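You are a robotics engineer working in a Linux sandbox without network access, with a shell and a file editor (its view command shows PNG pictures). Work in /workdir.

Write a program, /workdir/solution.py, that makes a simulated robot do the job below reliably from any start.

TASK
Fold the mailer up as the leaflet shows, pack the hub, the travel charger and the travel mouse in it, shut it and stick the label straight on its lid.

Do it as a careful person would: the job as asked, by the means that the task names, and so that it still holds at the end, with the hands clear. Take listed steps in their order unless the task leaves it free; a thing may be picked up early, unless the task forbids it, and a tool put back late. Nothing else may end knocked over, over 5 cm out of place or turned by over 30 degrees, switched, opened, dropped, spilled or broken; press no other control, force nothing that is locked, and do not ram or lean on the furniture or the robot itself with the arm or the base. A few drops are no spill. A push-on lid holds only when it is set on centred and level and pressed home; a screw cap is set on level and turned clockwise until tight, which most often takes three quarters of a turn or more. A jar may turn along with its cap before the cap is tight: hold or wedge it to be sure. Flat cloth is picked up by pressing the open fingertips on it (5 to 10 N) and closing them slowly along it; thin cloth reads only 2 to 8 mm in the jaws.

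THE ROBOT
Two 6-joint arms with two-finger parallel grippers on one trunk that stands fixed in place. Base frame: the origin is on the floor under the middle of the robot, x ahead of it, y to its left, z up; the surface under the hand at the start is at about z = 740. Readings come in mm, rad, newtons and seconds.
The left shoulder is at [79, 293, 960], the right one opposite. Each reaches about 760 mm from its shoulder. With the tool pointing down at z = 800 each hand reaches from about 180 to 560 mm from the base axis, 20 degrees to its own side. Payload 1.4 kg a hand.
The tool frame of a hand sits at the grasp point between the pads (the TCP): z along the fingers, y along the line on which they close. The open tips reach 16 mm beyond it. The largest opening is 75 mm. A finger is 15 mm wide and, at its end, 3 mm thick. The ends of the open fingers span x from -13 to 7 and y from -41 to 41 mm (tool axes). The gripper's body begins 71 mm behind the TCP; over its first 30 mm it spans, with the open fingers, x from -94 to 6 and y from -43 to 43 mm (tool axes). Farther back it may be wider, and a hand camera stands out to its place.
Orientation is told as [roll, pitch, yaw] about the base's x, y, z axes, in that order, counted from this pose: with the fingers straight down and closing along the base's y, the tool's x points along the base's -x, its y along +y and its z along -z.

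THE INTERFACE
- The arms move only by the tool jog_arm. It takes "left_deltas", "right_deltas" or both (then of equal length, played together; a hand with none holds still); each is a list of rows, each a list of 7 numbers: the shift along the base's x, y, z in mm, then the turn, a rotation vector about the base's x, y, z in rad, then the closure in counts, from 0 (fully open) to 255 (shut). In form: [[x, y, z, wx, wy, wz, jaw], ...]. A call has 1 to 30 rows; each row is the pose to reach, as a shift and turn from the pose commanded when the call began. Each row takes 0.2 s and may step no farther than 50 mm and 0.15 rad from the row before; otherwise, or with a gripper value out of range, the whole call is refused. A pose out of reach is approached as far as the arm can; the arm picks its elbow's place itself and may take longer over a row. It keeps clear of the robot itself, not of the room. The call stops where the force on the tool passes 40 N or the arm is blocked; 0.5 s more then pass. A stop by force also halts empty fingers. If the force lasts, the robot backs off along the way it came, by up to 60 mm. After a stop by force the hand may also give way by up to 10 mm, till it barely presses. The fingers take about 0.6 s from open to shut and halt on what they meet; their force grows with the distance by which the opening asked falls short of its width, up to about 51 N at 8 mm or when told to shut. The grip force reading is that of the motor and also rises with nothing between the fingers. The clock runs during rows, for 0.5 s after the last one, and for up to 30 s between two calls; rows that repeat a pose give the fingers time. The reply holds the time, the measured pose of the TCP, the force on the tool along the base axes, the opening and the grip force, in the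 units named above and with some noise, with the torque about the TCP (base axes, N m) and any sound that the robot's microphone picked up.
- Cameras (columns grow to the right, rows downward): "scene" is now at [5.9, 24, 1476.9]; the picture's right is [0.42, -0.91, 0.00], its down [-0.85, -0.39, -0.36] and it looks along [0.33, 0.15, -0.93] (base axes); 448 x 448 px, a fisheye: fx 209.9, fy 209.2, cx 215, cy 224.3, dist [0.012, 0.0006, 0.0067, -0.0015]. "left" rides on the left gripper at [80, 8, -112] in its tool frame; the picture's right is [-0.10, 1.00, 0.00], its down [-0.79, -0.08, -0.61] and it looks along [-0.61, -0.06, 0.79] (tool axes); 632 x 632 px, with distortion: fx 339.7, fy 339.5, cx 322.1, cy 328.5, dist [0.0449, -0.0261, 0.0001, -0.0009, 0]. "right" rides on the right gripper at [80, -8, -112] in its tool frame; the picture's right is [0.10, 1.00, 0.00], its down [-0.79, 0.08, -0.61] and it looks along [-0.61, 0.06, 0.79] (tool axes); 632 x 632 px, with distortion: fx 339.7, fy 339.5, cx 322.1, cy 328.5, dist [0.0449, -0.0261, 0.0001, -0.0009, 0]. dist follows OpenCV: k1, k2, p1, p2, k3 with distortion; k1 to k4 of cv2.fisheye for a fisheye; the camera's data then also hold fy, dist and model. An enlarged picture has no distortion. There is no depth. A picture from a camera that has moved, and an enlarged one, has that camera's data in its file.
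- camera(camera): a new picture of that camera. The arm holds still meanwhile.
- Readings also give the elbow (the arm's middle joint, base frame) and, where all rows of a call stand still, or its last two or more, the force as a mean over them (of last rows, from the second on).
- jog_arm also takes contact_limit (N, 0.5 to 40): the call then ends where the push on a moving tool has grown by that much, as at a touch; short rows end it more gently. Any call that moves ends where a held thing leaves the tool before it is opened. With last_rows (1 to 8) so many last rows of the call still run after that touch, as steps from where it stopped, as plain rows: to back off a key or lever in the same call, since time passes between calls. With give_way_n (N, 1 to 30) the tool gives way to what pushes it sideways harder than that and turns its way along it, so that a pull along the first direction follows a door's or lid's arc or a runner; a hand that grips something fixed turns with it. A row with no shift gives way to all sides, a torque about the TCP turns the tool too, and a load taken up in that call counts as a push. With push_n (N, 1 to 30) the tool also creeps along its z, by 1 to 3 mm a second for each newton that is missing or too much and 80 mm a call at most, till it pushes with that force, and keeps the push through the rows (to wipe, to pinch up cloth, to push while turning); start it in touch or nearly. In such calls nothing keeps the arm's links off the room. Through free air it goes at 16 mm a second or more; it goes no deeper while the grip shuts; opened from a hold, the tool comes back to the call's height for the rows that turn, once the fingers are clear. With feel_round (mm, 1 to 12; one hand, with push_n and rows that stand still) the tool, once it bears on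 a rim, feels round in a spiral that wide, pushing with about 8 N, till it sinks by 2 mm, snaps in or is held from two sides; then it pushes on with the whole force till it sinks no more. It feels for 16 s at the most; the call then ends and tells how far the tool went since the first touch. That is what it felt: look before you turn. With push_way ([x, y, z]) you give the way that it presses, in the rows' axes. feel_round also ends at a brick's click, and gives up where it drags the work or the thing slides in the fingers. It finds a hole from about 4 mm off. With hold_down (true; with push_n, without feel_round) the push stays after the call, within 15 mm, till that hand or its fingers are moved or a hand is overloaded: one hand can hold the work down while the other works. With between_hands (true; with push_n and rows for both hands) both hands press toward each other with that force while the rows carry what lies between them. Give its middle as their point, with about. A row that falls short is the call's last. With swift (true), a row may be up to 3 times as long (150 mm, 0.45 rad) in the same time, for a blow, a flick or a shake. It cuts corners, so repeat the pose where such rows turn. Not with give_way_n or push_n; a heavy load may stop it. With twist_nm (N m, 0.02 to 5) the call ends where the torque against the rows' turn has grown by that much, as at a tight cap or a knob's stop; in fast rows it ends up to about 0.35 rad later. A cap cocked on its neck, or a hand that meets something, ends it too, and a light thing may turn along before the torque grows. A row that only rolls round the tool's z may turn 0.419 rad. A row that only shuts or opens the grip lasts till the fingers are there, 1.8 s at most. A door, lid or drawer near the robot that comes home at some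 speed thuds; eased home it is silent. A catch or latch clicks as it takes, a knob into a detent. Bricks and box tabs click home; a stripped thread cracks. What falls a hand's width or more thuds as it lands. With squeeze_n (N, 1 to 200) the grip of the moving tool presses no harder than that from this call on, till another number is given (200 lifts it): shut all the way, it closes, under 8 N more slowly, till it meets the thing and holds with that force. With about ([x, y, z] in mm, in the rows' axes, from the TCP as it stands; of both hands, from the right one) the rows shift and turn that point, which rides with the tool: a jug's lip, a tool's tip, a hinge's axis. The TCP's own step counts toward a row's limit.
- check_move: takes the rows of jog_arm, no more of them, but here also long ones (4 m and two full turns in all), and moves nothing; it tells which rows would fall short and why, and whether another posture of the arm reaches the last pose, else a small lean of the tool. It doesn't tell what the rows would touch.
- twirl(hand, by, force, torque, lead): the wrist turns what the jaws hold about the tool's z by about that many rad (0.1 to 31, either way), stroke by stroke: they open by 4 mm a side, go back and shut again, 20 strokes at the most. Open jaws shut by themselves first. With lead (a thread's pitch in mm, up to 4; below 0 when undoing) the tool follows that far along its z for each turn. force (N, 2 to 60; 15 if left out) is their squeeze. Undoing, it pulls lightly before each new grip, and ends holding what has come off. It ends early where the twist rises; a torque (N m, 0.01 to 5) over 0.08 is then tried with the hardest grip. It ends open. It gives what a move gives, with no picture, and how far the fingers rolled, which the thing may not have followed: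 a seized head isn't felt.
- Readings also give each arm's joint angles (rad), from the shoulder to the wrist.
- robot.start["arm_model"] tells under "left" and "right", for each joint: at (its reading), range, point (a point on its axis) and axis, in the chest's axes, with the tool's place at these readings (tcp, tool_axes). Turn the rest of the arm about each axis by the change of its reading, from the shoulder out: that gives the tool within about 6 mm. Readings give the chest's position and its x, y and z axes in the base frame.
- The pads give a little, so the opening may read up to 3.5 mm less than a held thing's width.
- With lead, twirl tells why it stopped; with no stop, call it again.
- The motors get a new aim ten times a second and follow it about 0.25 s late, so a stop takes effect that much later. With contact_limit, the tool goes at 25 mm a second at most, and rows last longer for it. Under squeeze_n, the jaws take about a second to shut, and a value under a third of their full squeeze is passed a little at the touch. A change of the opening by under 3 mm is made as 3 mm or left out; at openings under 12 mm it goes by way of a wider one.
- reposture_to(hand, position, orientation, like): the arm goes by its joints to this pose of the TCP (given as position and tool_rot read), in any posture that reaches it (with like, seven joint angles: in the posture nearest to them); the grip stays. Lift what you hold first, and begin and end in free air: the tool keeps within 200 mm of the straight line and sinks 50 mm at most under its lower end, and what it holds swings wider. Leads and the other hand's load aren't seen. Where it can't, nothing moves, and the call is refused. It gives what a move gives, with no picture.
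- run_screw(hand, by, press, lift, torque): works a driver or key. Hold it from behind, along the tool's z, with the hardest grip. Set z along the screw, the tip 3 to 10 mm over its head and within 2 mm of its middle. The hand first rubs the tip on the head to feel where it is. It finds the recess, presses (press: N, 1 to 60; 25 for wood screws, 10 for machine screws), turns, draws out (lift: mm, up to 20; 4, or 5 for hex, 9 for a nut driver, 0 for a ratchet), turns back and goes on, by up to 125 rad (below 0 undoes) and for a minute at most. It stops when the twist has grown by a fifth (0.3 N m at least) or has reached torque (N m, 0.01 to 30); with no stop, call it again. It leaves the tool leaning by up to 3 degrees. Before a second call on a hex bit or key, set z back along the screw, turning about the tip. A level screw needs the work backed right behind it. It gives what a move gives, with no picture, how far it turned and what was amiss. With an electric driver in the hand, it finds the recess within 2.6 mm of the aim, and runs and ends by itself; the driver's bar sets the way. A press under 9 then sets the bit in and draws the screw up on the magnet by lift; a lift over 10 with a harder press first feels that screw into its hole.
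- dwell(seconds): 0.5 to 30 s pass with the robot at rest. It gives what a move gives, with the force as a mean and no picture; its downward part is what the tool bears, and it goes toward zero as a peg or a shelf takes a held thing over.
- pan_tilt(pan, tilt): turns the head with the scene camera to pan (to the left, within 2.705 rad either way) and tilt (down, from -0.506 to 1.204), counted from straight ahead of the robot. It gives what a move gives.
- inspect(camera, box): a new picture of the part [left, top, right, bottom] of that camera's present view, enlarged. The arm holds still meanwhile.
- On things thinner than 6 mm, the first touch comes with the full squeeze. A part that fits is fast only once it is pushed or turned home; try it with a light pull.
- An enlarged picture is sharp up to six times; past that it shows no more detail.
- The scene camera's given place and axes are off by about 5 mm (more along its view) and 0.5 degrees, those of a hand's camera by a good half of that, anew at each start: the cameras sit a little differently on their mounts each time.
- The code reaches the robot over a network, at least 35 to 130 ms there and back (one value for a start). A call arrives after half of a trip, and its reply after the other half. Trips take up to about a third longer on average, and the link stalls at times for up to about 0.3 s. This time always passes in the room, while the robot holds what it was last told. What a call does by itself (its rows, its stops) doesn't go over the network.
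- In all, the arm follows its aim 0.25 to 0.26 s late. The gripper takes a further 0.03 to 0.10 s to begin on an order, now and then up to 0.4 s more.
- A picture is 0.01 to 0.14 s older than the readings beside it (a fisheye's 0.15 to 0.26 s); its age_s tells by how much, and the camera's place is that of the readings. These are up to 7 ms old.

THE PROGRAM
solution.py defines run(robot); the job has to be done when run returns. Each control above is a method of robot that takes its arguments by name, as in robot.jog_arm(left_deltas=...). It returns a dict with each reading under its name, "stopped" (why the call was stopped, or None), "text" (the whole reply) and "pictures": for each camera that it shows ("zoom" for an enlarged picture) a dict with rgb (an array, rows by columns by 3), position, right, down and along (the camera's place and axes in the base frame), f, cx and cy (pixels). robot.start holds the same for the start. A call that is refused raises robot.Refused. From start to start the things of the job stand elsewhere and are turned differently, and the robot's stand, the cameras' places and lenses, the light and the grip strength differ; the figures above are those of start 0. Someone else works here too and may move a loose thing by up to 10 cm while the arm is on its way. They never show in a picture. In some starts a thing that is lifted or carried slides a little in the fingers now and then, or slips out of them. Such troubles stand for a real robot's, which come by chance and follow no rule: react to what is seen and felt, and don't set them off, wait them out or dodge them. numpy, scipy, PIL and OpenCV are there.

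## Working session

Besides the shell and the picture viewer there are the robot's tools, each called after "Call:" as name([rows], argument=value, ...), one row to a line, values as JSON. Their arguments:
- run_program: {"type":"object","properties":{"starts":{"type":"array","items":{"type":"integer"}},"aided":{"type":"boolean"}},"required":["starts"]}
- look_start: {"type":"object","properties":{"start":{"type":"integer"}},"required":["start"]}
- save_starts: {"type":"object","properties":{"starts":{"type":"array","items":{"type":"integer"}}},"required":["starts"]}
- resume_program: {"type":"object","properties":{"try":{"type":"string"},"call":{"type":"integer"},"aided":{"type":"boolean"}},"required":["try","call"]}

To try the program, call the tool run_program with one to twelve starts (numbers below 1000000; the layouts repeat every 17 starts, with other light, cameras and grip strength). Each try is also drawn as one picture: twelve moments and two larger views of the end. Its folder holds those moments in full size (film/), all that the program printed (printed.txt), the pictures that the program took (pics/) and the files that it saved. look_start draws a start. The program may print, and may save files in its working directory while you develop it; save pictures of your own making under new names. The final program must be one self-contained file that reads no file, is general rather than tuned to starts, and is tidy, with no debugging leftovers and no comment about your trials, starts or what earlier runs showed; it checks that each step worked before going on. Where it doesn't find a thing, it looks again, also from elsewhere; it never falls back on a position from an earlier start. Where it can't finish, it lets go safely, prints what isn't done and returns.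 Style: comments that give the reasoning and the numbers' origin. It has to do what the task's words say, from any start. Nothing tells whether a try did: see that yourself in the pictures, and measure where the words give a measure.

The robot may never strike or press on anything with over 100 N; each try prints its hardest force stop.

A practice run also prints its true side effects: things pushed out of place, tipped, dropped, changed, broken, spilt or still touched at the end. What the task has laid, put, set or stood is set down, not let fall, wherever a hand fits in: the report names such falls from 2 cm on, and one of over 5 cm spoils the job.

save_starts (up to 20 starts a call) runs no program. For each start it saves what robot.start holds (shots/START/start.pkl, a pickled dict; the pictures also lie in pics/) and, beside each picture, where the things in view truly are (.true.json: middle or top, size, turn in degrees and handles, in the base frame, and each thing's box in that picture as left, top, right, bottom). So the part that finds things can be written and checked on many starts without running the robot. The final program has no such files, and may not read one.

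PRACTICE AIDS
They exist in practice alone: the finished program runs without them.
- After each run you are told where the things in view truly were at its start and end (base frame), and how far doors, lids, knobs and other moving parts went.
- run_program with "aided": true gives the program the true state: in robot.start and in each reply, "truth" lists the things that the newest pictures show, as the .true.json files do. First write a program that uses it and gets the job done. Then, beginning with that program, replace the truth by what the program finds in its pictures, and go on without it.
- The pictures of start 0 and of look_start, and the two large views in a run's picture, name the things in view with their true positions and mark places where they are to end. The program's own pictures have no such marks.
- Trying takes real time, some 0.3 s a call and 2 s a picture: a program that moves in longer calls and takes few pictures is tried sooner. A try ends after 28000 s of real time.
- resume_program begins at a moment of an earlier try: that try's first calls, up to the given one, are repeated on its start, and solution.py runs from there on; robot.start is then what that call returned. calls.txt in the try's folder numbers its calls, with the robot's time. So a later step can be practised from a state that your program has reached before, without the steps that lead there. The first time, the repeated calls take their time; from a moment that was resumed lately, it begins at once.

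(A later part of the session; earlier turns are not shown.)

```bash
cd /workdir; ls runs/003_start7 runs/003_start7/*/; cat runs/003_start7/calls.txt; head -c 3000 runs/003_start7/printed.txt; python3 -c "
import glob,numpy as np
from PIL import Image
f=sorted(glob.glob('runs/003_start7/pics/*zoom*.png'));print(f)
ims=[np.array(Image.open(x).convert('RGB')) for x in f]
Image.fromarray(np.vstack([np.hstack(ims[1:3]),np.hstack(ims[3:5])])).resize((1600,1600),Image.LANCZOS).save('dev/a.png')
Image.fromarray(np.vstack([np.hstack(ims[5:7]),np.hstack(ims[7:9])])).resize((1600,1600),Image.LANCZOS).save('dev/b.png')
"
```

```text
runs/003_start7:
calls.txt
film
film.png
pics
printed.txt
solution.py

runs/003_start7/film/:
00_0s.png
01_0s.png
02_0s.png
03_4s.png
04_4s.png
05_4s.png
06_4s.png
07_4s.png
08_4s.png
09_5s.png
10_5s.png
11_5s.png

runs/003_start7/pics/:
000_left.json
000_left.png
000_right.json
000_right.png
000_scene.json
000_scene.png
003_scene.json
003_scene.png
004_zoom.json
004_zoom.png
005_zoom.json
005_zoom.png
006_zoom.json
006_zoom.png
007_zoom.json
007_zoom.png
008_zoom.json
008_zoom.png
009_zoom.json
009_zoom.png
010_zoom.json
010_zoom.png
011_zoom.json
011_zoom.png
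012_zoom.json
012_zoom.png
1 3.0 s jog_arm
2 4.2 s pan_tilt
3 4.3 s camera
4 4.3 s inspect
5 4.4 s inspect
6 4.4 s inspect
7 4.5 s inspect
8 4.5 s inspect
9 4.6 s inspect
10 4.6 s inspect
11 4.7 s inspect
12 4.7 s inspect
['Refused', 'start']
t: 3.0
left_position: [199.2, 560.4, 1001.1]
left_tool_rot: [0.017, 0.007, 0.011]
left_ft_force: [-1.1, -1.6, -1.1]
left_moment: [0.04, 0.01, 0.01]
left_opening: 75.0
left_grasp_force: 0.1
left_joint angles: [-0.951, 0.171, 0.0, 1.557, 1.403, 1.587, -0.941]
left_elbow: [98.1, 352.9, 1220.0]
right_position: [198.1, -561.2, 1000.6]
right_tool_rot: [-0.002, 0.003, 0.0]
right_ft_force: [-2.3, 1.6, -2.1]
right_moment: [-0.04, 0.0, 0.01]
right_opening: 75.0
right_grasp_force: 0.0
right_joint angles: [-0.96, 0.18, 0.0, 1.548, 1.414, 1.574, -0.96]
right_elbow: [97.9, -354.9, 1219.9]
left joints allow a turn about the tool's z of: [1.047, -3.142]
right joints allow a turn about the tool's z of: [3.142, -1.047]
chest position: [-0.0, 0.1, 959.9]
chest axes: [[1.0, 0.0, 0.0], [0.0, 1.0, 0.0], [0.0, 0.0, 1.0]]
head pan, tilt: [0.215, 1.073]
dict_keys(['stopped', 'text', 't', 'left_position', 'left_tool_rot', 'left_ft_force', 'left_moment', 'left_opening', 'left_grasp_force', 'left_joint angles', 'left_elbow', 'right_position', 'right_tool_rot', 'right_ft_force', 'right_moment', 'right_opening', 'right_grasp_force', 'right_joint angles', 'right_elbow', "left joints allow a turn about the tool's z of", "right joints allow a turn about the tool's z of", 'chest position', 'chest axes', 'head pan, tilt', 'truth', 'pictures']) dict_keys([])
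t: 4.2
left_position: [199.2, 560.5, 1001.1]
left_tool_rot: [0.017, 0.007, 0.011]
left_ft_force: [-1.0, -1.1, -0.7]
left_moment: [0.05, 0.03, 0.04]
left_opening: 75.0
left_grasp_force: 0.1
left_joint angles: [-0.951, 0.171, 0.0, 1.557, 1.403, 1.587, -0.941]
left_elbow: [98.1, 352.9, 1220.0]
right_position: [198.0, -561.4, 1000.9]
right_tool_rot: [-0.002, 0.003, 0.0]
right_ft_force: [-1.6, 1.9, -2.0]
right_moment: [-0.05, 0.0, 0.01]
right_opening: 75.0
right_grasp_force: 0.1
right_joint angles: [-0.96, 0.18, 0.0, 1.546, 1.415, 1.574, -0.96]
right_elbow: [99.0, -355.0, 1220.0]
chest position: [-0.0, 0.1, 959.9]
chest axes: [[1.0, 0.0, 0.0], [0.0, 1.0, 0.0], [0.0, 0.0, 1.0]]
head pan, tilt: [0.0, 1.002]
taken
[{"name": "mailer", "centre": [358.0, -92.0, 741.0], "size": [206.0, 113.0, 3.0], "yaw": -104.0, "tilt": 0, "foot_top_z": [740.0, 743.0]}, {"name": "hub", "centre": [520.0, 311.0, 748.0], "size": [105.0, 34.0, 17.0], "yaw": -163.0, "tilt": 0, "foot_top_z": [740.0, 757.0]}, {"name": "mailer inside", "top": [362.0, -93.0, 743.0], "size": [162.0, 86.0], "yaw": -104.0}, {"name": "travel charger", "centre": [306.0, -412.0, 751.0], "size": [44.0, 64.0, 22.0], "yaw": -144.0, "tilt": 0, "foot_top_z": [740.0, 762.0]}, {"name": "travel mouse", "centre": [523.0, 188.0, 752.0], "size": [55.0, 95.0, 23.0], "yaw": -72.0, "tilt": 0, "foot_top_z": [740.0, 763.0]}, {"name": "label", "centre": [630.0, -369.0, 815.0], "size": [102.0, 91.0, 0.0], "yaw": -87.0, "tilt": 0, "foot_top_z": [814.0, 816.0]}, {"name": "orange clip caddy", "centre": [340.0, 300.0, 759.0], "size": [56.0, 52.0, 38.0], "yaw": -84.0, "tilt": 0, "foot_top['runs/003_start7/pics/004_zoom.png', 'runs/003_start7/pics/005_zoom.png', 'runs/003_start7/pics/006_zoom.png', 'runs/003_start7/pics/007_zoom.png', 'runs/003_start7/pics/008_zoom.png',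 'runs/003_start7/pics/009_zoom.png', 'runs/003_start7/pics/010_zoom.png', 'runs/003_start7/pics/011_zoom.png', 'runs/003_start7/pics/012_zoom.png']
```

View /workdir/dev/a.png

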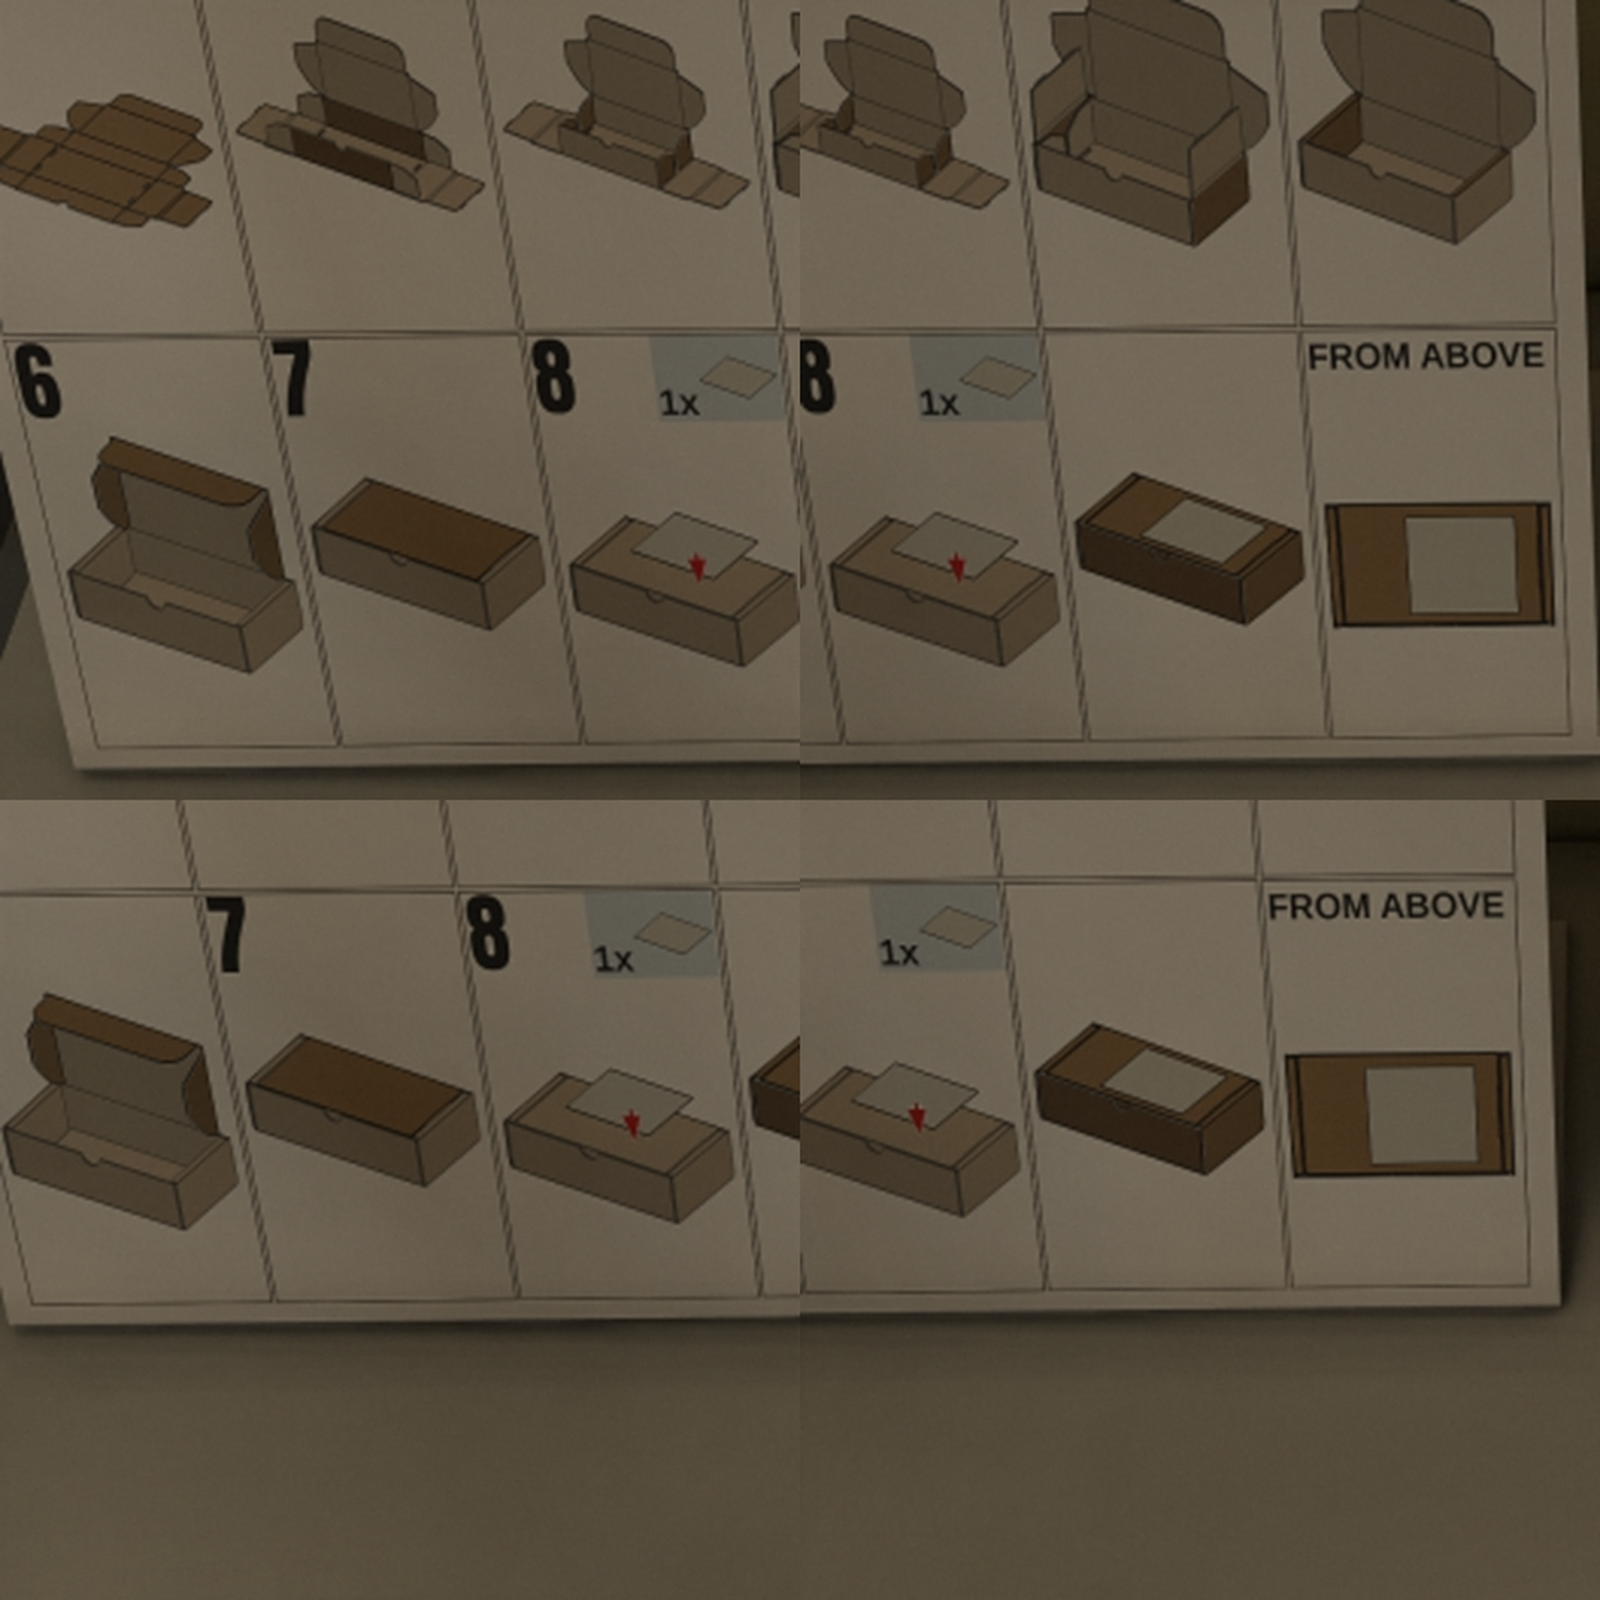

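View /workdir/dev/b.png

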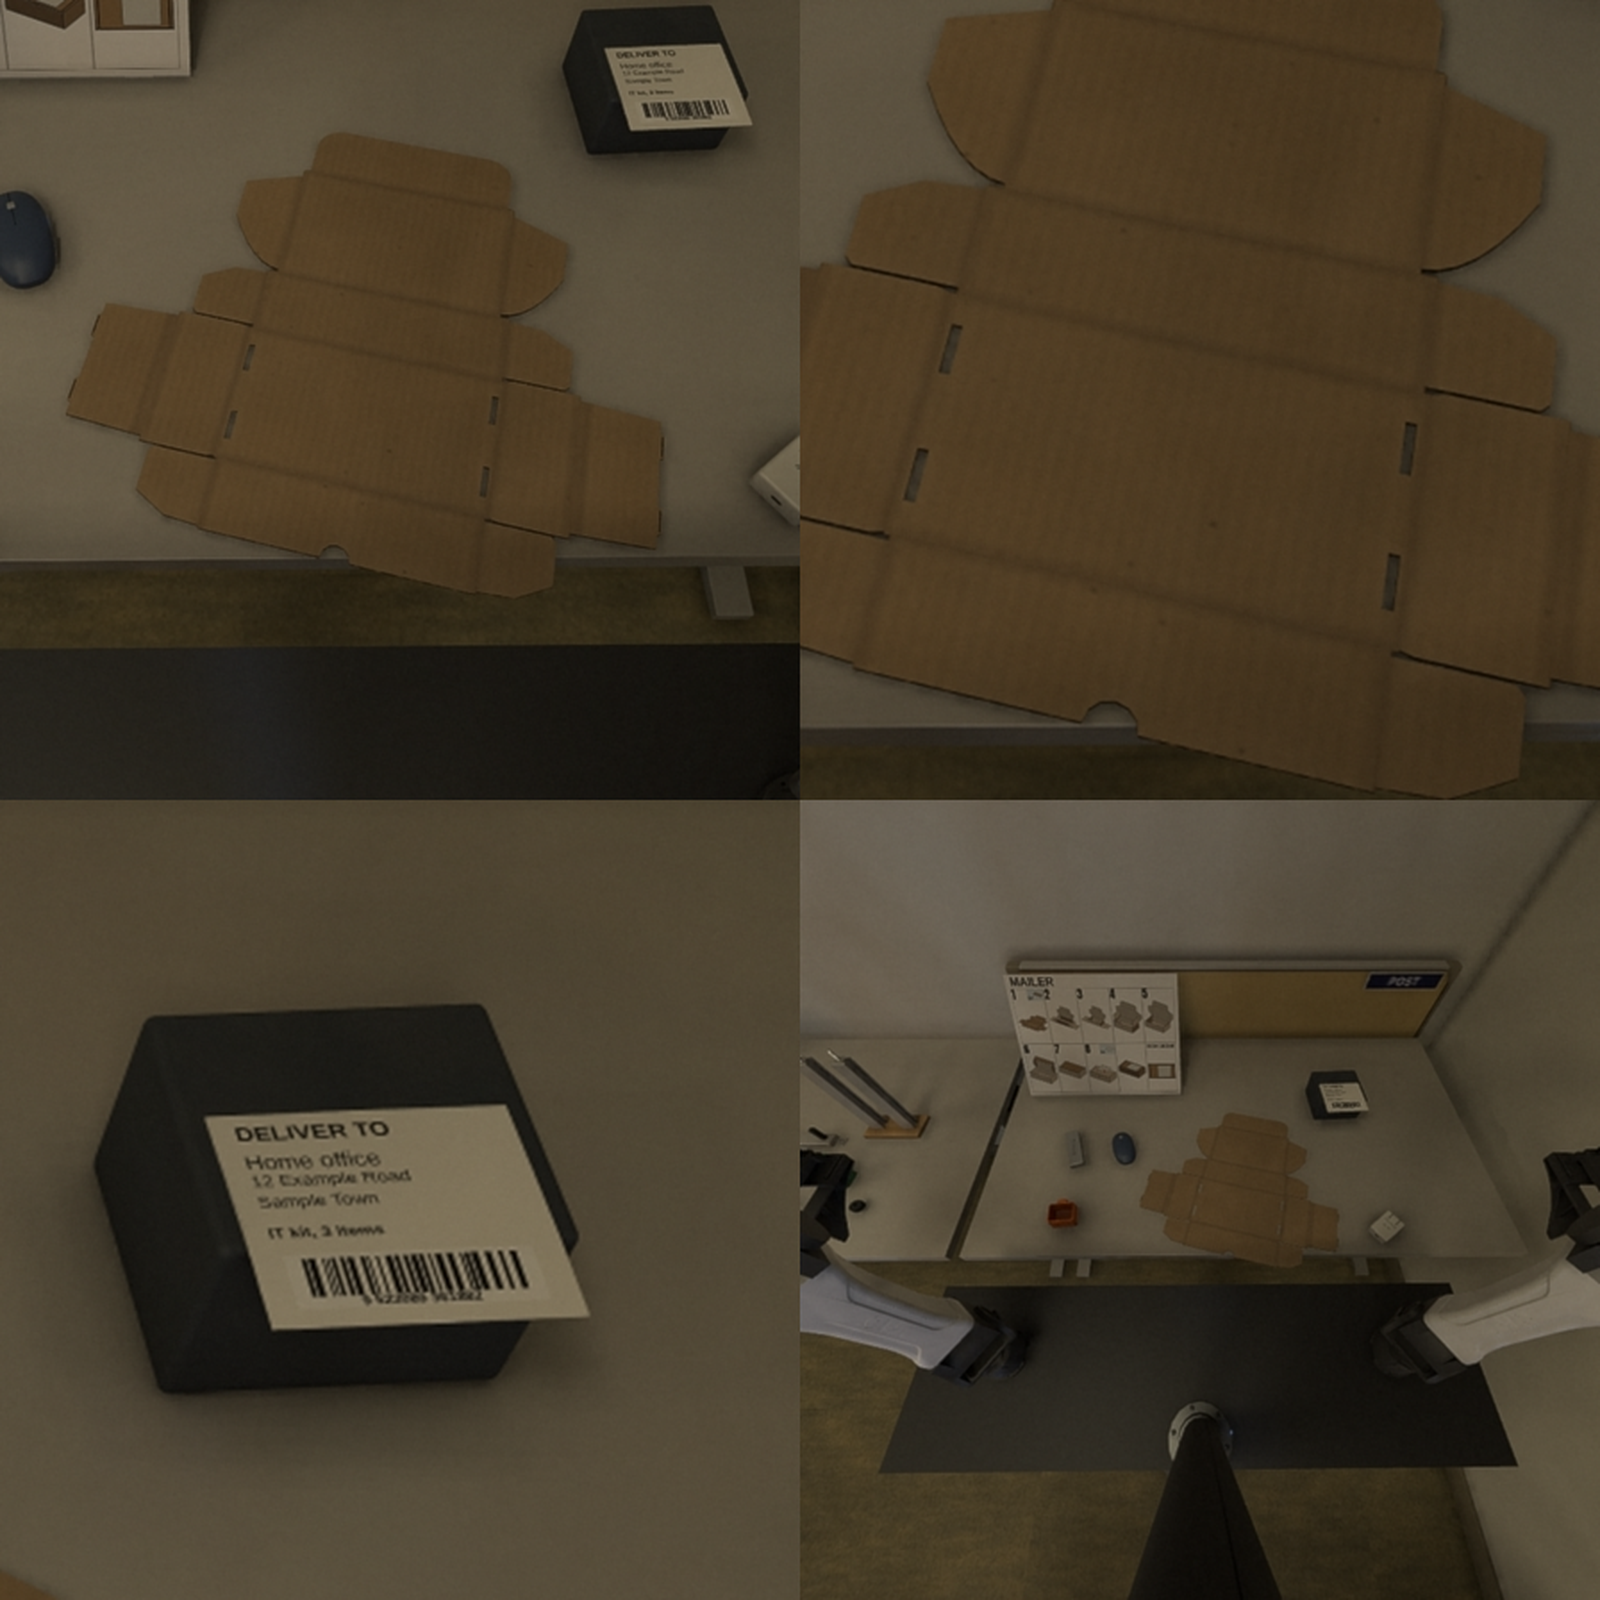

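View /workdir/runs/003_start7/film.png

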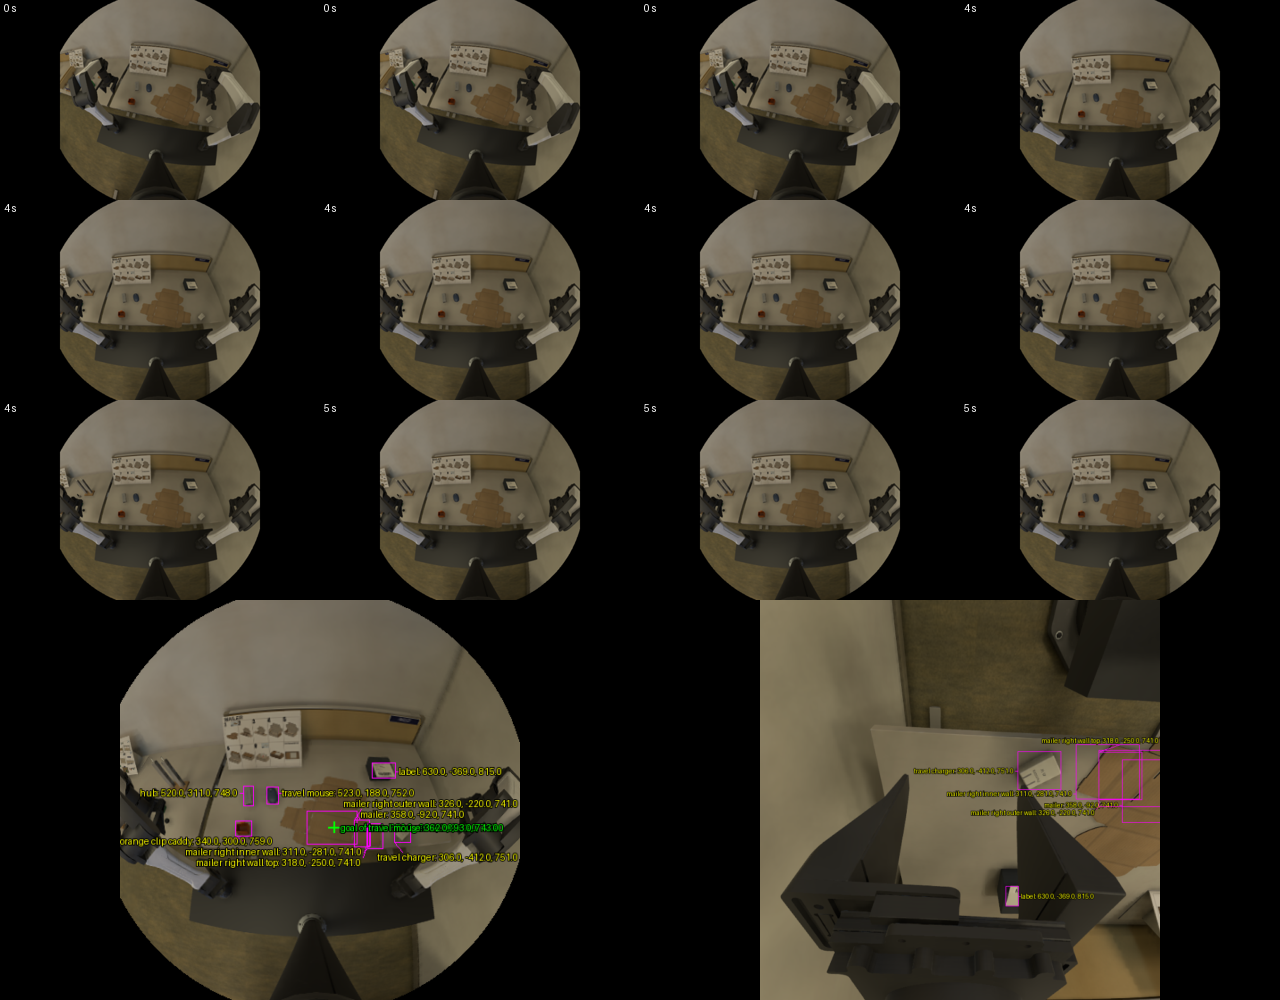

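```bash
cd /workdir; which gcc g++ cc clang; python3 -c "import matplotlib" ; python3 -c "import numba"; python3 --version; cat > dev/geo.py <<'E'
import json,pickle,numpy as np,collections
D=collections.defaultdict(list)
for s in range(17):
    T={}
    for c in ['scene','left','right']:
        for t in json.load(open(f'shots/{s}/pics/000_{c}.true.json'))['things']: T[t['name']]=t
    m=np.array(T['mailer']['centre']); a=np.radians(T['mailer']['yaw'])
    R=np.array([[np.cos(a),-np.sin(a),0],[np.sin(a),np.cos(a),0],[0,0,1]])
    for n,t in T.items():
        if 'moves' in t:
            D[n].append(np.r_[(np.array(t['pivot'])-m)@R,(np.array(t['centre'])-m)@R,np.array(t['axis'])@R,(np.array(t.get('handles',[m])[0])-m)@R])
np.set_printoptions(precision=1,suppress=True,linewidth=200)
for n in sorted(D): print(f'{n:26s}',len(D[n]),np.mean(D[n],0))
E
python3 dev/geo.py
cat > dev/rect.py <<'E'
import json,numpy as np,cv2
p=json.load(open('runs/003_start7/pics/009_zoom.json')); im=cv2.imread('runs/003_start7/pics/009_zoom.png')
S=3.2
xs=np.arange(-240,240,1/S); ys=np.arange(290,-130,-1/S)
X,Y=np.meshgrid(xs,ys); a=np.radians(-104)
P=np.stack([358+X*np.cos(a)-Y*np.sin(a),-92+X*np.sin(a)+Y*np.cos(a),X*0+743],-1)-p['position']
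z=P@p['along'];u=p['cx']+p['f']*(P@p['right'])/z;v=p['cy']+p['f']*(P@p['down'])/z
o=cv2.remap(im,u.astype('f4'),v.astype('f4'),cv2.INTER_CUBIC)
o=np.clip(o*2.0,0,255).astype('u1')
cv2.imwrite('dev/a.png',o)
E
python3 dev/rect.py
```

```text
Python 3.13.15
mailer back wall           8 [-0.1 56.4  0.  -0.1 85.1  0.   1.   0.   0.   0.   0.   0. ]
mailer front wall          14 [  0.2 -56.5   0.    0.1 -84.7   0.   -1.   -0.    0.    0.    0.    0. ]
mailer left back ear       4 [-100.    85.7    0.  -124.8   83.7    0.    -0.     1.     0.  -144.4   79.5    0. ]
mailer left front ear      10 [ -99.7  -85.8    0.  -124.7  -83.9    0.    -0.     1.     0.  -144.3  -80.2    0. ]
mailer left inner wall     8 [-166.9   -0.1    0.  -195.    -0.4    0.    -0.     1.     0.  -215.3   -0.3    0. ]
mailer left lid wing       3 [ -91.9  166.9    0.  -112.5  169.6    0.    -0.     1.     0.  -132.2  181.5    0. ]
mailer left outer wall     11 [-103.2   -0.2    0.  -131.8   -0.3    0.    -0.     1.     0.     0.     0.     0. ]
mailer left wall top       9 [-160.2   -0.2    0.  -163.6   -0.2    0.    -0.     1.     0.     0.     0.     0. ]
mailer lid                 5 [ -0.2 113.5   0.   -0.2 168.9   0.    1.    0.    0.    0.    0.    0. ]
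mailer right back ear      12 [ 99.8  86.    0.  124.9  84.    0.    0.   -1.    0.  144.3  80.2   0. ]
mailer right front ear     14 [ 99.9 -85.4   0.  125.1 -83.4   0.    0.   -1.    0.  144.5 -79.3   0. ]
mailer right inner wall    14 [167.1   0.4   0.  195.2   0.4   0.    0.   -1.    0.  215.5   0.5   0. ]
mailer right lid wing      8 [ 91.8 167.    0.  112.6 169.7   0.    0.   -1.    0.  131.9 181.5   0. ]
mailer right outer wall    14 [103.3   0.2   0.  132.    0.3   0.    0.   -1.    0.    0.    0.    0. ]
mailer right wall top      14 [160.4   0.2   0.  163.9   0.3   0.    0.   -1.    0.    0.    0.    0. ]
mailer tuck flap           5 [ -0.4 223.4   0.   -0.5 248.5   0.    1.    0.    0.   -0.7 265.4   0. ]which: no gcc in (/usr/local/sbin:/usr/local/bin:/usr/sbin:/usr/bin:/sbin:/bin)
which: no g++ in (/usr/local/sbin:/usr/local/bin:/usr/sbin:/usr/bin:/sbin:/bin)
which: no cc in (/usr/local/sbin:/usr/local/bin:/usr/sbin:/usr/bin:/sbin:/bin)
which: no clang in (/usr/local/sbin:/usr/local/bin:/usr/sbin:/usr/bin:/sbin:/bin)
Traceback (most recent call last):
  File "<string>", line 1, in <module>
    import matplotlib
ModuleNotFoundError: No module named 'matplotlib'
Traceback (most recent call last):
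  File "<string>", line 1, in <module>
    import numba
ModuleNotFoundError: No module named 'numba'
```

View /workdir/dev/a.png

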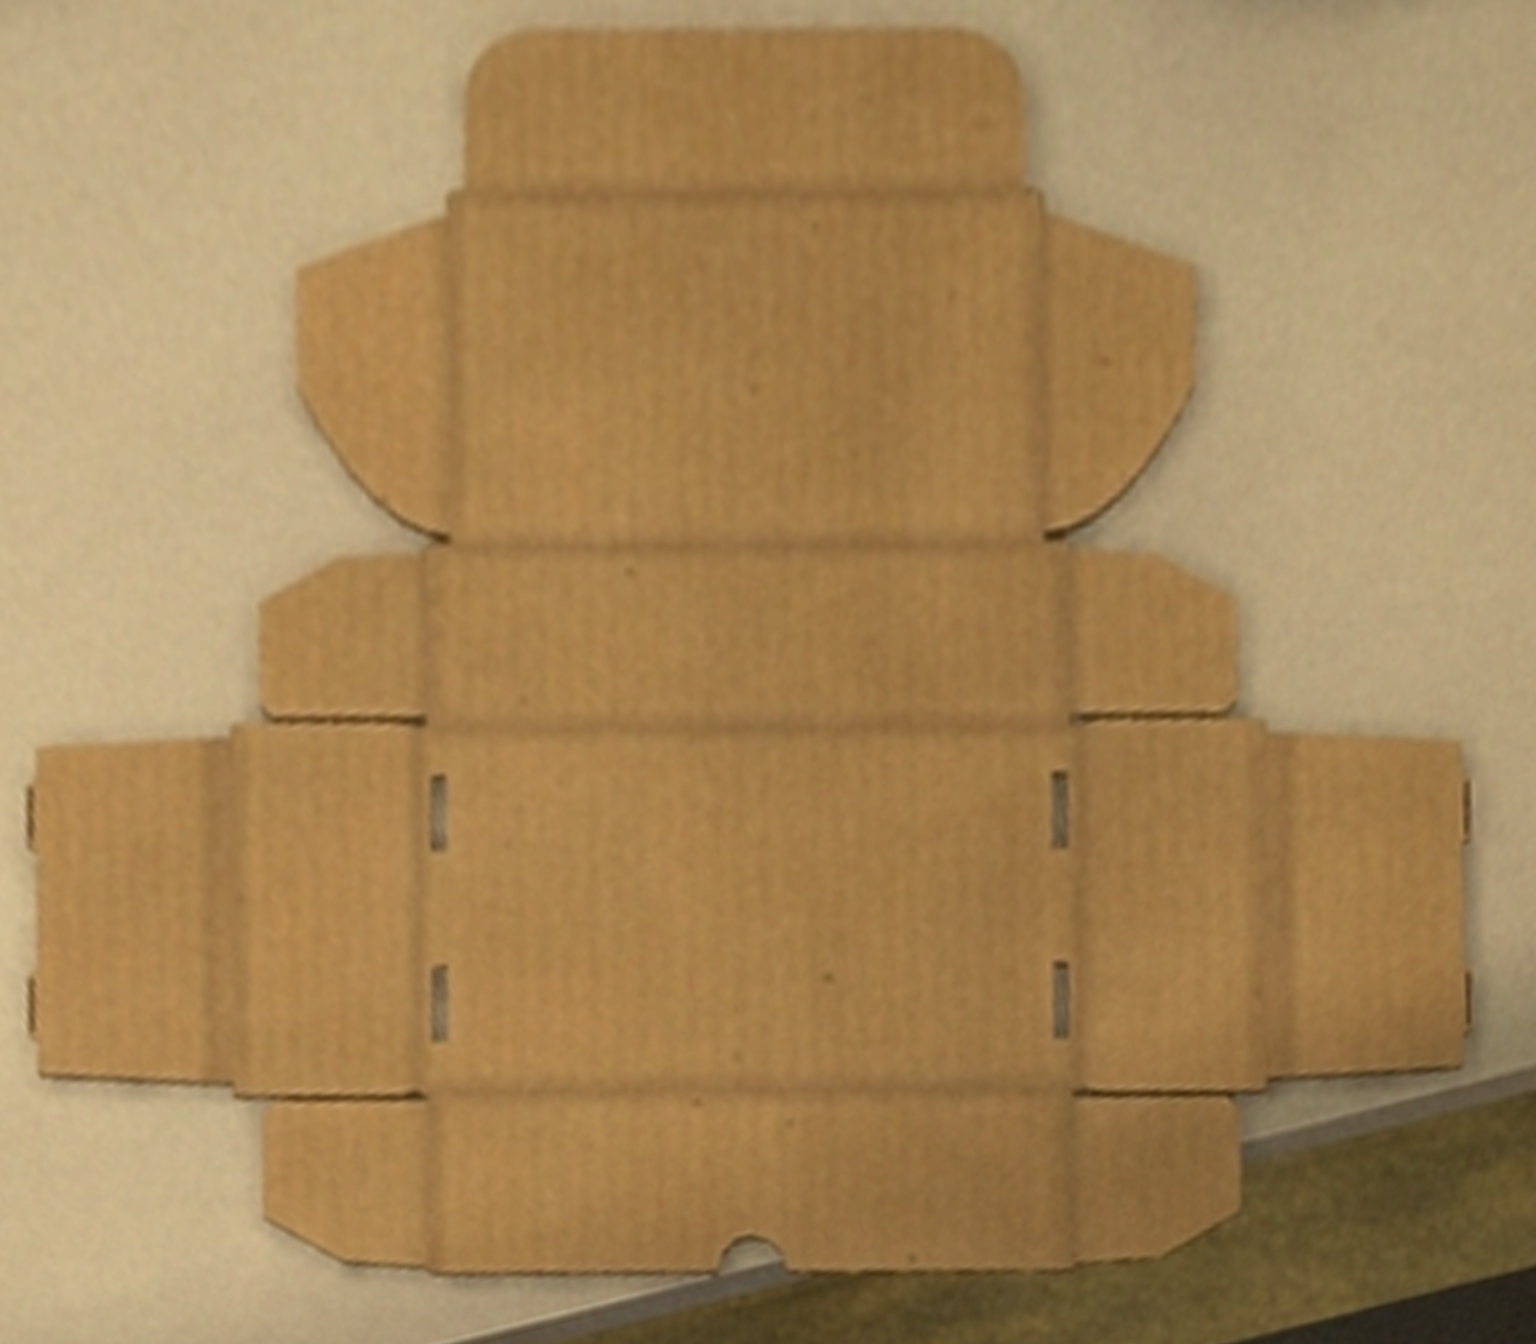

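```bash
cd /workdir
mkdir -p dev; cat > dev/kin.py <<'E'
import numpy as np
from scipy.spatial.transform import Rotation as Rot
R0=np.diag([-1.,1,-1])
def rv(v): return Rot.from_rotvec(v).as_matrix()
def logr(R): return Rot.from_matrix(R).as_rotvec()
def pose(p,R):
    T=np.eye(4);T[:3,:3]=R;T[:3,3]=p;return T
def inv(T): return pose(-T[:3,:3].T@T[:3,3],T[:3,:3].T)
def rpy(a): return Rot.from_euler('xyz',a).as_matrix()@R0
J=[0,1,3,4,5,6]
def skew(a): return np.array([[0,-a[2],a[1]],[a[2],0,-a[0]],[-a[1],a[0],0]])
class Chain:
    def __init__(s,start,side):
        m=start['arm_model'][side]
        C=pose(start['chest position'],np.array(start['chest axes']).T)
        s.at=np.array(m['at'])[J]; s.rng=np.array(m['range'])[J]
        s.pt=np.array(m['point'])[J]@C[:3,:3].T+C[:3,3]
        a=np.array(m['axis'])[J]@C[:3,:3].T; s.ax=a/np.linalg.norm(a,axis=1)[:,None]
        s.T0=C@pose(m['tcp'],Rot.from_matrix(np.array(m['tool_axes']).T).as_matrix())
        s.K=[skew(a) for a in s.ax]; s.K2=[k@k for k in s.K]
    def fk(s,q):
        R=np.eye(3);t=np.zeros(3);P=np.empty((6,3));A=np.empty((6,3))
        for i in range(6):
            P[i]=R@s.pt[i]+t;A[i]=R@s.ax[i]
            d=q[i]-s.at[i]
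            R=R@(np.eye(3)+np.sin(d)*s.K[i]+(1-np.cos(d))*s.K2[i]); t=P[i]-R@s.pt[i]
        return pose(t,R)@s.T0,P,A
E
python3 - <<'E'
import sys;sys.path.insert(0,'dev')
from kin import *
import pickle
np.set_printoptions(precision=3,suppress=True,linewidth=200)
for s in [0,5]:
  d=pickle.load(open(f'shots/{s}/start.pkl','rb'))
  for side in ['left','right']:
    c=Chain(d,side);T,P,A=c.fk(np.array([0,0,np.pi/2,np.pi/2,np.pi/2,0]))
    print(side);print(np.c_[P,A]);print(T[:3])
for s in range(17):
  d=pickle.load(open(f'shots/{s}/start.pkl','rb'));print(s,d['left_position'],d['left_tool_rot'],d['right_position'],d['right_tool_rot'],d['pictures']['left']['f'],d['pictures']['right']['f'],d['pictures']['scene']['f'])
E
```

```text
left
[[  60.     300.     919.2      0.       0.      -1.   ]
 [  79.967  299.943  960.1     -0.       1.       0.   ]
 [  80.004  300.016 1224.158   -0.       1.       0.   ]
 [ 325.053  299.972 1284.13    -0.       1.      -0.   ]
 [ 364.528  299.991 1210.108    1.       0.       0.   ]
 [ 325.     300.019 1174.827   -0.      -0.       1.   ]]
[[  -1.       0.       0.     280.991]
 [   0.       1.       0.     300.007]
 [  -0.       0.      -1.    1043.855]]
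right
[[  60.    -300.     919.2      0.       0.       1.   ]
 [  80.014 -299.976  960.1     -0.       1.       0.   ]
 [  79.948 -299.945 1224.133   -0.       1.       0.   ]
 [ 324.966 -299.987 1284.095   -0.       1.       0.   ]
 [ 364.452 -300.026 1210.032   -1.      -0.       0.   ]
 [ 325.013 -300.025 1174.792   -0.      -0.      -1.   ]]
[[  -1.       0.      -0.     280.961]
 [   0.       1.      -0.    -300.032]
 [   0.      -0.      -1.    1043.741]]
left
[[  59.9    300.1    919.3      0.       0.      -1.   ]
 [  79.941  300.061  960.2      0.       1.       0.   ]
 [  79.91   300.075 1224.161    0.       1.       0.   ]
 [ 324.836  300.107 1284.214    0.       1.       0.   ]
 [ 364.343  300.141 1210.189    1.      -0.      -0.   ]
 [ 324.877  300.066 1174.913    0.       0.       1.   ]]
[[  -1.       0.      -0.     280.833]
 [   0.       1.      -0.     300.052]
 [   0.      -0.      -1.    1043.893]]
right
[[  59.9   -299.9    919.3      0.       0.       1.   ]
 [  79.89  -299.885  960.2     -0.       1.       0.   ]
 [  79.859 -299.861 1224.158   -0.       1.       0.   ]
 [ 324.885 -299.814 1284.262   -0.       1.      -0.   ]
 [ 364.338 -299.88  1210.265   -1.      -0.      -0.   ]
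 [ 324.845 -299.857 1174.961    0.       0.      -1.   ]]
[[  -1.       0.       0.     280.937]
 [   0.       1.       0.    -299.799]
 [  -0.       0.      -1.    1043.963]]
0 [353.1, 176.6, 956.0] [0.009, 0.002, -0.005] [311.7, -119.9, 1000.5] [0.007, -0.003, 0.005] 339.7 339.7 209.9
1 [293.3, 162.8, 983.6] [0.0, -0.009, -0.005] [313.6, -117.8, 955.5] [-0.002, -0.005, 0.007] 339.7 339.7 209.9
2 [323.3, 81.7, 956.0] [-0.007, 0.0, -0.005] [338.9, -202.1, 955.5] [0.007, -0.002, 0.005] 339.7 339.7 209.9
3 [267.8, 52.5, 955.9] [-0.009, 0.0, -0.005] [356.0, -267.3, 981.0] [0.005, -0.001, 0.003] 339.7 339.7 209.9
4 [262.0, 463.6, 1010.8] [0.009, 0.002, 0.005] [308.9, -127.3, 955.9] [0.009, -0.002, 0.002] 339.7 339.7 209.9
5 [333.7, 212.6, 955.5] [0.004, -0.003, -0.005] [258.7, -91.0, 1005.5] [-0.002, -0.005, 0.005] 339.7 339.7 209.9
6 [269.0, 46.3, 978.5] [-0.007, 0.0, -0.005] [261.6, -587.5, 956.7] [-0.009, 0.002, -0.005] 339.7 339.7 209.9
7 [286.0, 423.0, 954.2] [0.009, 0.003, 0.005] [319.6, -230.6, 984.7] [0.009, -0.002, 0.003] 339.7 339.7 209.9
8 [287.0, 424.6, 954.3] [0.005, 0.005, 0.005] [344.7, -253.5, 955.4] [0.007, -0.001, 0.005] 339.7 339.7 209.9
9 [271.8, 38.1, 955.7] [0.0, -0.005, -0.003] [274.4, -284.1, 1031.0] [0.005, -0.003, 0.003] 339.7 339.7 209.9
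10 [316.3, 106.3, 955.9] [-0.009, 0.0, -0.005] [315.8, -237.1, 1019.9] [0.005, -0.002, 0.005] 339.7 339.7 209.9
11 [298.4, 401.1, 954.9] [0.007, 0.0, 0.007] [331.3, -261.4, 955.4] [0.003, -0.005, 0.004] 339.7 339.7 209.9
12 [273.0, 22.9, 955.5] [0.002, -0.005, -0.005] [345.3, -317.6, 955.4] [0.003, -0.002, 0.005] 339.7 339.7 209.9
13 [238.2, 484.4, 979.5] [0.007, 0.005, 0.003] [267.5, -58.3, 989.9] [0.002, -0.003, 0.005] 339.7 339.7 209.9
14 [302.5, 392.1, 954.4] [0.007, 0.0, 0.007] [244.0, -597.3, 956.1] [-0.012, 0.003, -0.005] 339.7 339.7 209.9
15 [266.9, 56.2, 956.0] [-0.009, 0.002, -0.005] [230.2, -493.6, 1012.7] [-0.014, -0.004, -0.003] 339.7 339.7 209.9
16 [314.0, 112.7, 955.9] [-0.007, 0.0, -0.005] [240.2, -489.6, 955.2] [-0.004, -0.001, -0.004] 339.7 339.7 209.9
```

```bash
cd /workdir; cat >> dev/kin.py <<'E'
    def ik(s,T,q,iters=60):
        q=np.array(q,float)
        for _ in range(iters):
            F,P,A=s.fk(q)
            e=np.r_[T[:3,3]-F[:3,3],200*logr(T[:3,:3]@F[:3,:3].T)]
            if e@e<1e-4: break
            Jm=np.r_[np.cross(A,F[:3,3]-P).T,200*A.T]
            d=np.linalg.solve(Jm.T@Jm+25*np.eye(6),Jm.T@e)
            q=np.clip(q+d*min(1,0.4/max(1e-9,abs(d).max())),s.rng[:,0],s.rng[:,1])
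        return q,np.linalg.norm(e)
def interp(A,B,f):
    return pose(A[:3,3]*(1-f)+B[:3,3]*f, rv(f*logr(B[:3,:3]@A[:3,:3].T))@A[:3,:3])
def campose(p): 
    return pose(p['position'],Rot.from_matrix(np.c_[p['right'],p['down'],p['along']]).as_matrix())
def projc(p,C):
    x,y,z=C[...,0],C[...,1],C[...,2]
    if p.get('model')=='fisheye':
        r=np.hypot(x,y)+1e-9;th=np.arctan2(r,z);k=p['dist'];t2=th*th
        d=th*(1+t2*(k[0]+t2*(k[1]+t2*(k[2]+t2*k[3]))))/r; a,b=x*d,y*d
    else:
        z=np.maximum(z,1e-3);a,b=x/z,y/z
        if 'dist' in p:
            k=p['dist'];r2=np.minimum(a*a+b*b,2.2);g=1+r2*(k[0]+r2*(k[1]+r2*k[4]))
            a,b=a*g+2*k[2]*a*b+k[3]*(r2+2*a*a),b*g+k[2]*(r2+2*b*b)+2*k[3]*a*b
    return np.stack([p['cx']+p['f']*a,p['cy']+p.get('fy',p['f'])*b],-1)
def proj(p,P,T=None):
    T=campose(p) if T is None else T
    return projc(p,(np.asarray(P,float)-T[:3,3])@T[:3,:3])
class Bot:
    def __init__(s,robot):
        s.r=robot;s.last=robot.start;s.n=0
        s.ch={k:Chain(robot.start,k) for k in('left','right')}
        s.cmd={k:s.meas(k) for k in s.ch}; s.jaw={k:0 for k in s.ch}; s.log=[]
    def meas(s,k): return pose(s.last[k+'_position'],rpy(s.last[k+'_tool_rot']))
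    def q(s,k): return np.array(s.last[k+'_joint angles'])[J]
    def play(s,paths,**kw):
        n=max(len(v) for v in paths.values())
        paths={k:v+[v[-1]]*(n-len(v)) for k,v in paths.items()}
        for i in range(0,n,30):
            a={k+'_deltas':[[*map(float,T[:3,3]-s.cmd[k][:3,3]),*map(float,logr(T[:3,:3]@s.cmd[k][:3,:3].T)),s.jaw[k]] for T in v[i:i+30]] for k,v in paths.items()}
            s.last=s.r.jog_arm(**a,**kw)
            for k,v in paths.items(): s.cmd[k]=v[i:i+30][-1]
            if s.last['stopped']:
                print('STOP',s.last['stopped'])
                for k in paths: s.cmd[k]=s.meas(k)
                return s.last
        return s.last
    def jpath(s,k,q1,sp=1.0):
        q0,_=s.ch[k].ik(s.cmd[k],s.q(k))
        for n in range(1,400):
            Ts=[s.ch[k].fk(q0+(q1-q0)*i/n)[0] for i in range(n+1)]
            if all(np.linalg.norm(a[:3,3]-b[:3,3])<45*sp and np.linalg.norm(logr(a[:3,:3]@b[:3,:3].T))<.135*sp for a,b in zip(Ts,Ts[1:])): return Ts[1:]
    def lpath(s,k,T,step=40,rstep=.12):
        A=s.cmd[k];n=int(np.ceil(max(np.linalg.norm(A[:3,3]-T[:3,3])/step,np.linalg.norm(logr(A[:3,:3]@T[:3,:3].T))/rstep,1)))
        return [interp(A,T,(i+1)/n) for i in range(n)]
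    def shot(s,cam):
        r=s.r.camera(camera=cam);p=r['pictures'][cam];s.log.append((cam,p,{k:v for k,v in s.last.items() if k!='pictures'},r.get('truth')));return p
    def zoom(s,cam,base,P,w):
        u,v=proj(base,P);N=base['rgb'].shape[0];u=np.clip(u,w,N-w);v=np.clip(v,w,N-w)
        r=s.r.inspect(camera=cam,box=[int(u-w),int(v-w),int(u+w),int(v+w)]);p=r['pictures']['zoom']
        s.log.append((cam+'z',p,{k:v for k,v in s.last.items() if k!='pictures'},r.get('truth')));return p
E
cat > solution.py <<'E'
import sys,os,pickle
print(os.getcwd())
sys.path.insert(0,'/workdir/dev')
from kin import *
def run(robot):
    b=Bot(robot)
    robot.pan_tilt(pan=0.0,tilt=1.0)
    base=b.shot('scene')
    # right tool horizontal pointing +y, several rolls
    view=np.array([.5385,0,-.8426]); c=base['position']+view*560
    for roll,jaw in [(0,0),(0,255),(90,255),(-90,0),(45,255),(180,0)]:
        z=np.array([0,1.,0]);x=rv(z*np.radians(roll))@-view
        T=pose(c+z*60+x*20,np.c_[x,np.cross(z,x),z])
        q,e=b.ch['right'].ik(T,np.array([.3,0,1.6,1,.5,0]),200);print(roll,q,e)
        if e>1: continue
        b.jaw['right']=jaw
        b.play({'right':b.jpath('right',q)+[T]*3}); print(b.last['text'])
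        b.zoom('scene',base,c,42)
        b.zoom('scene',base,T[:3,3]-z*20,19)
    pickle.dump(b.log,open('log.pkl','wb'))
E
```

```text
(no output)
```

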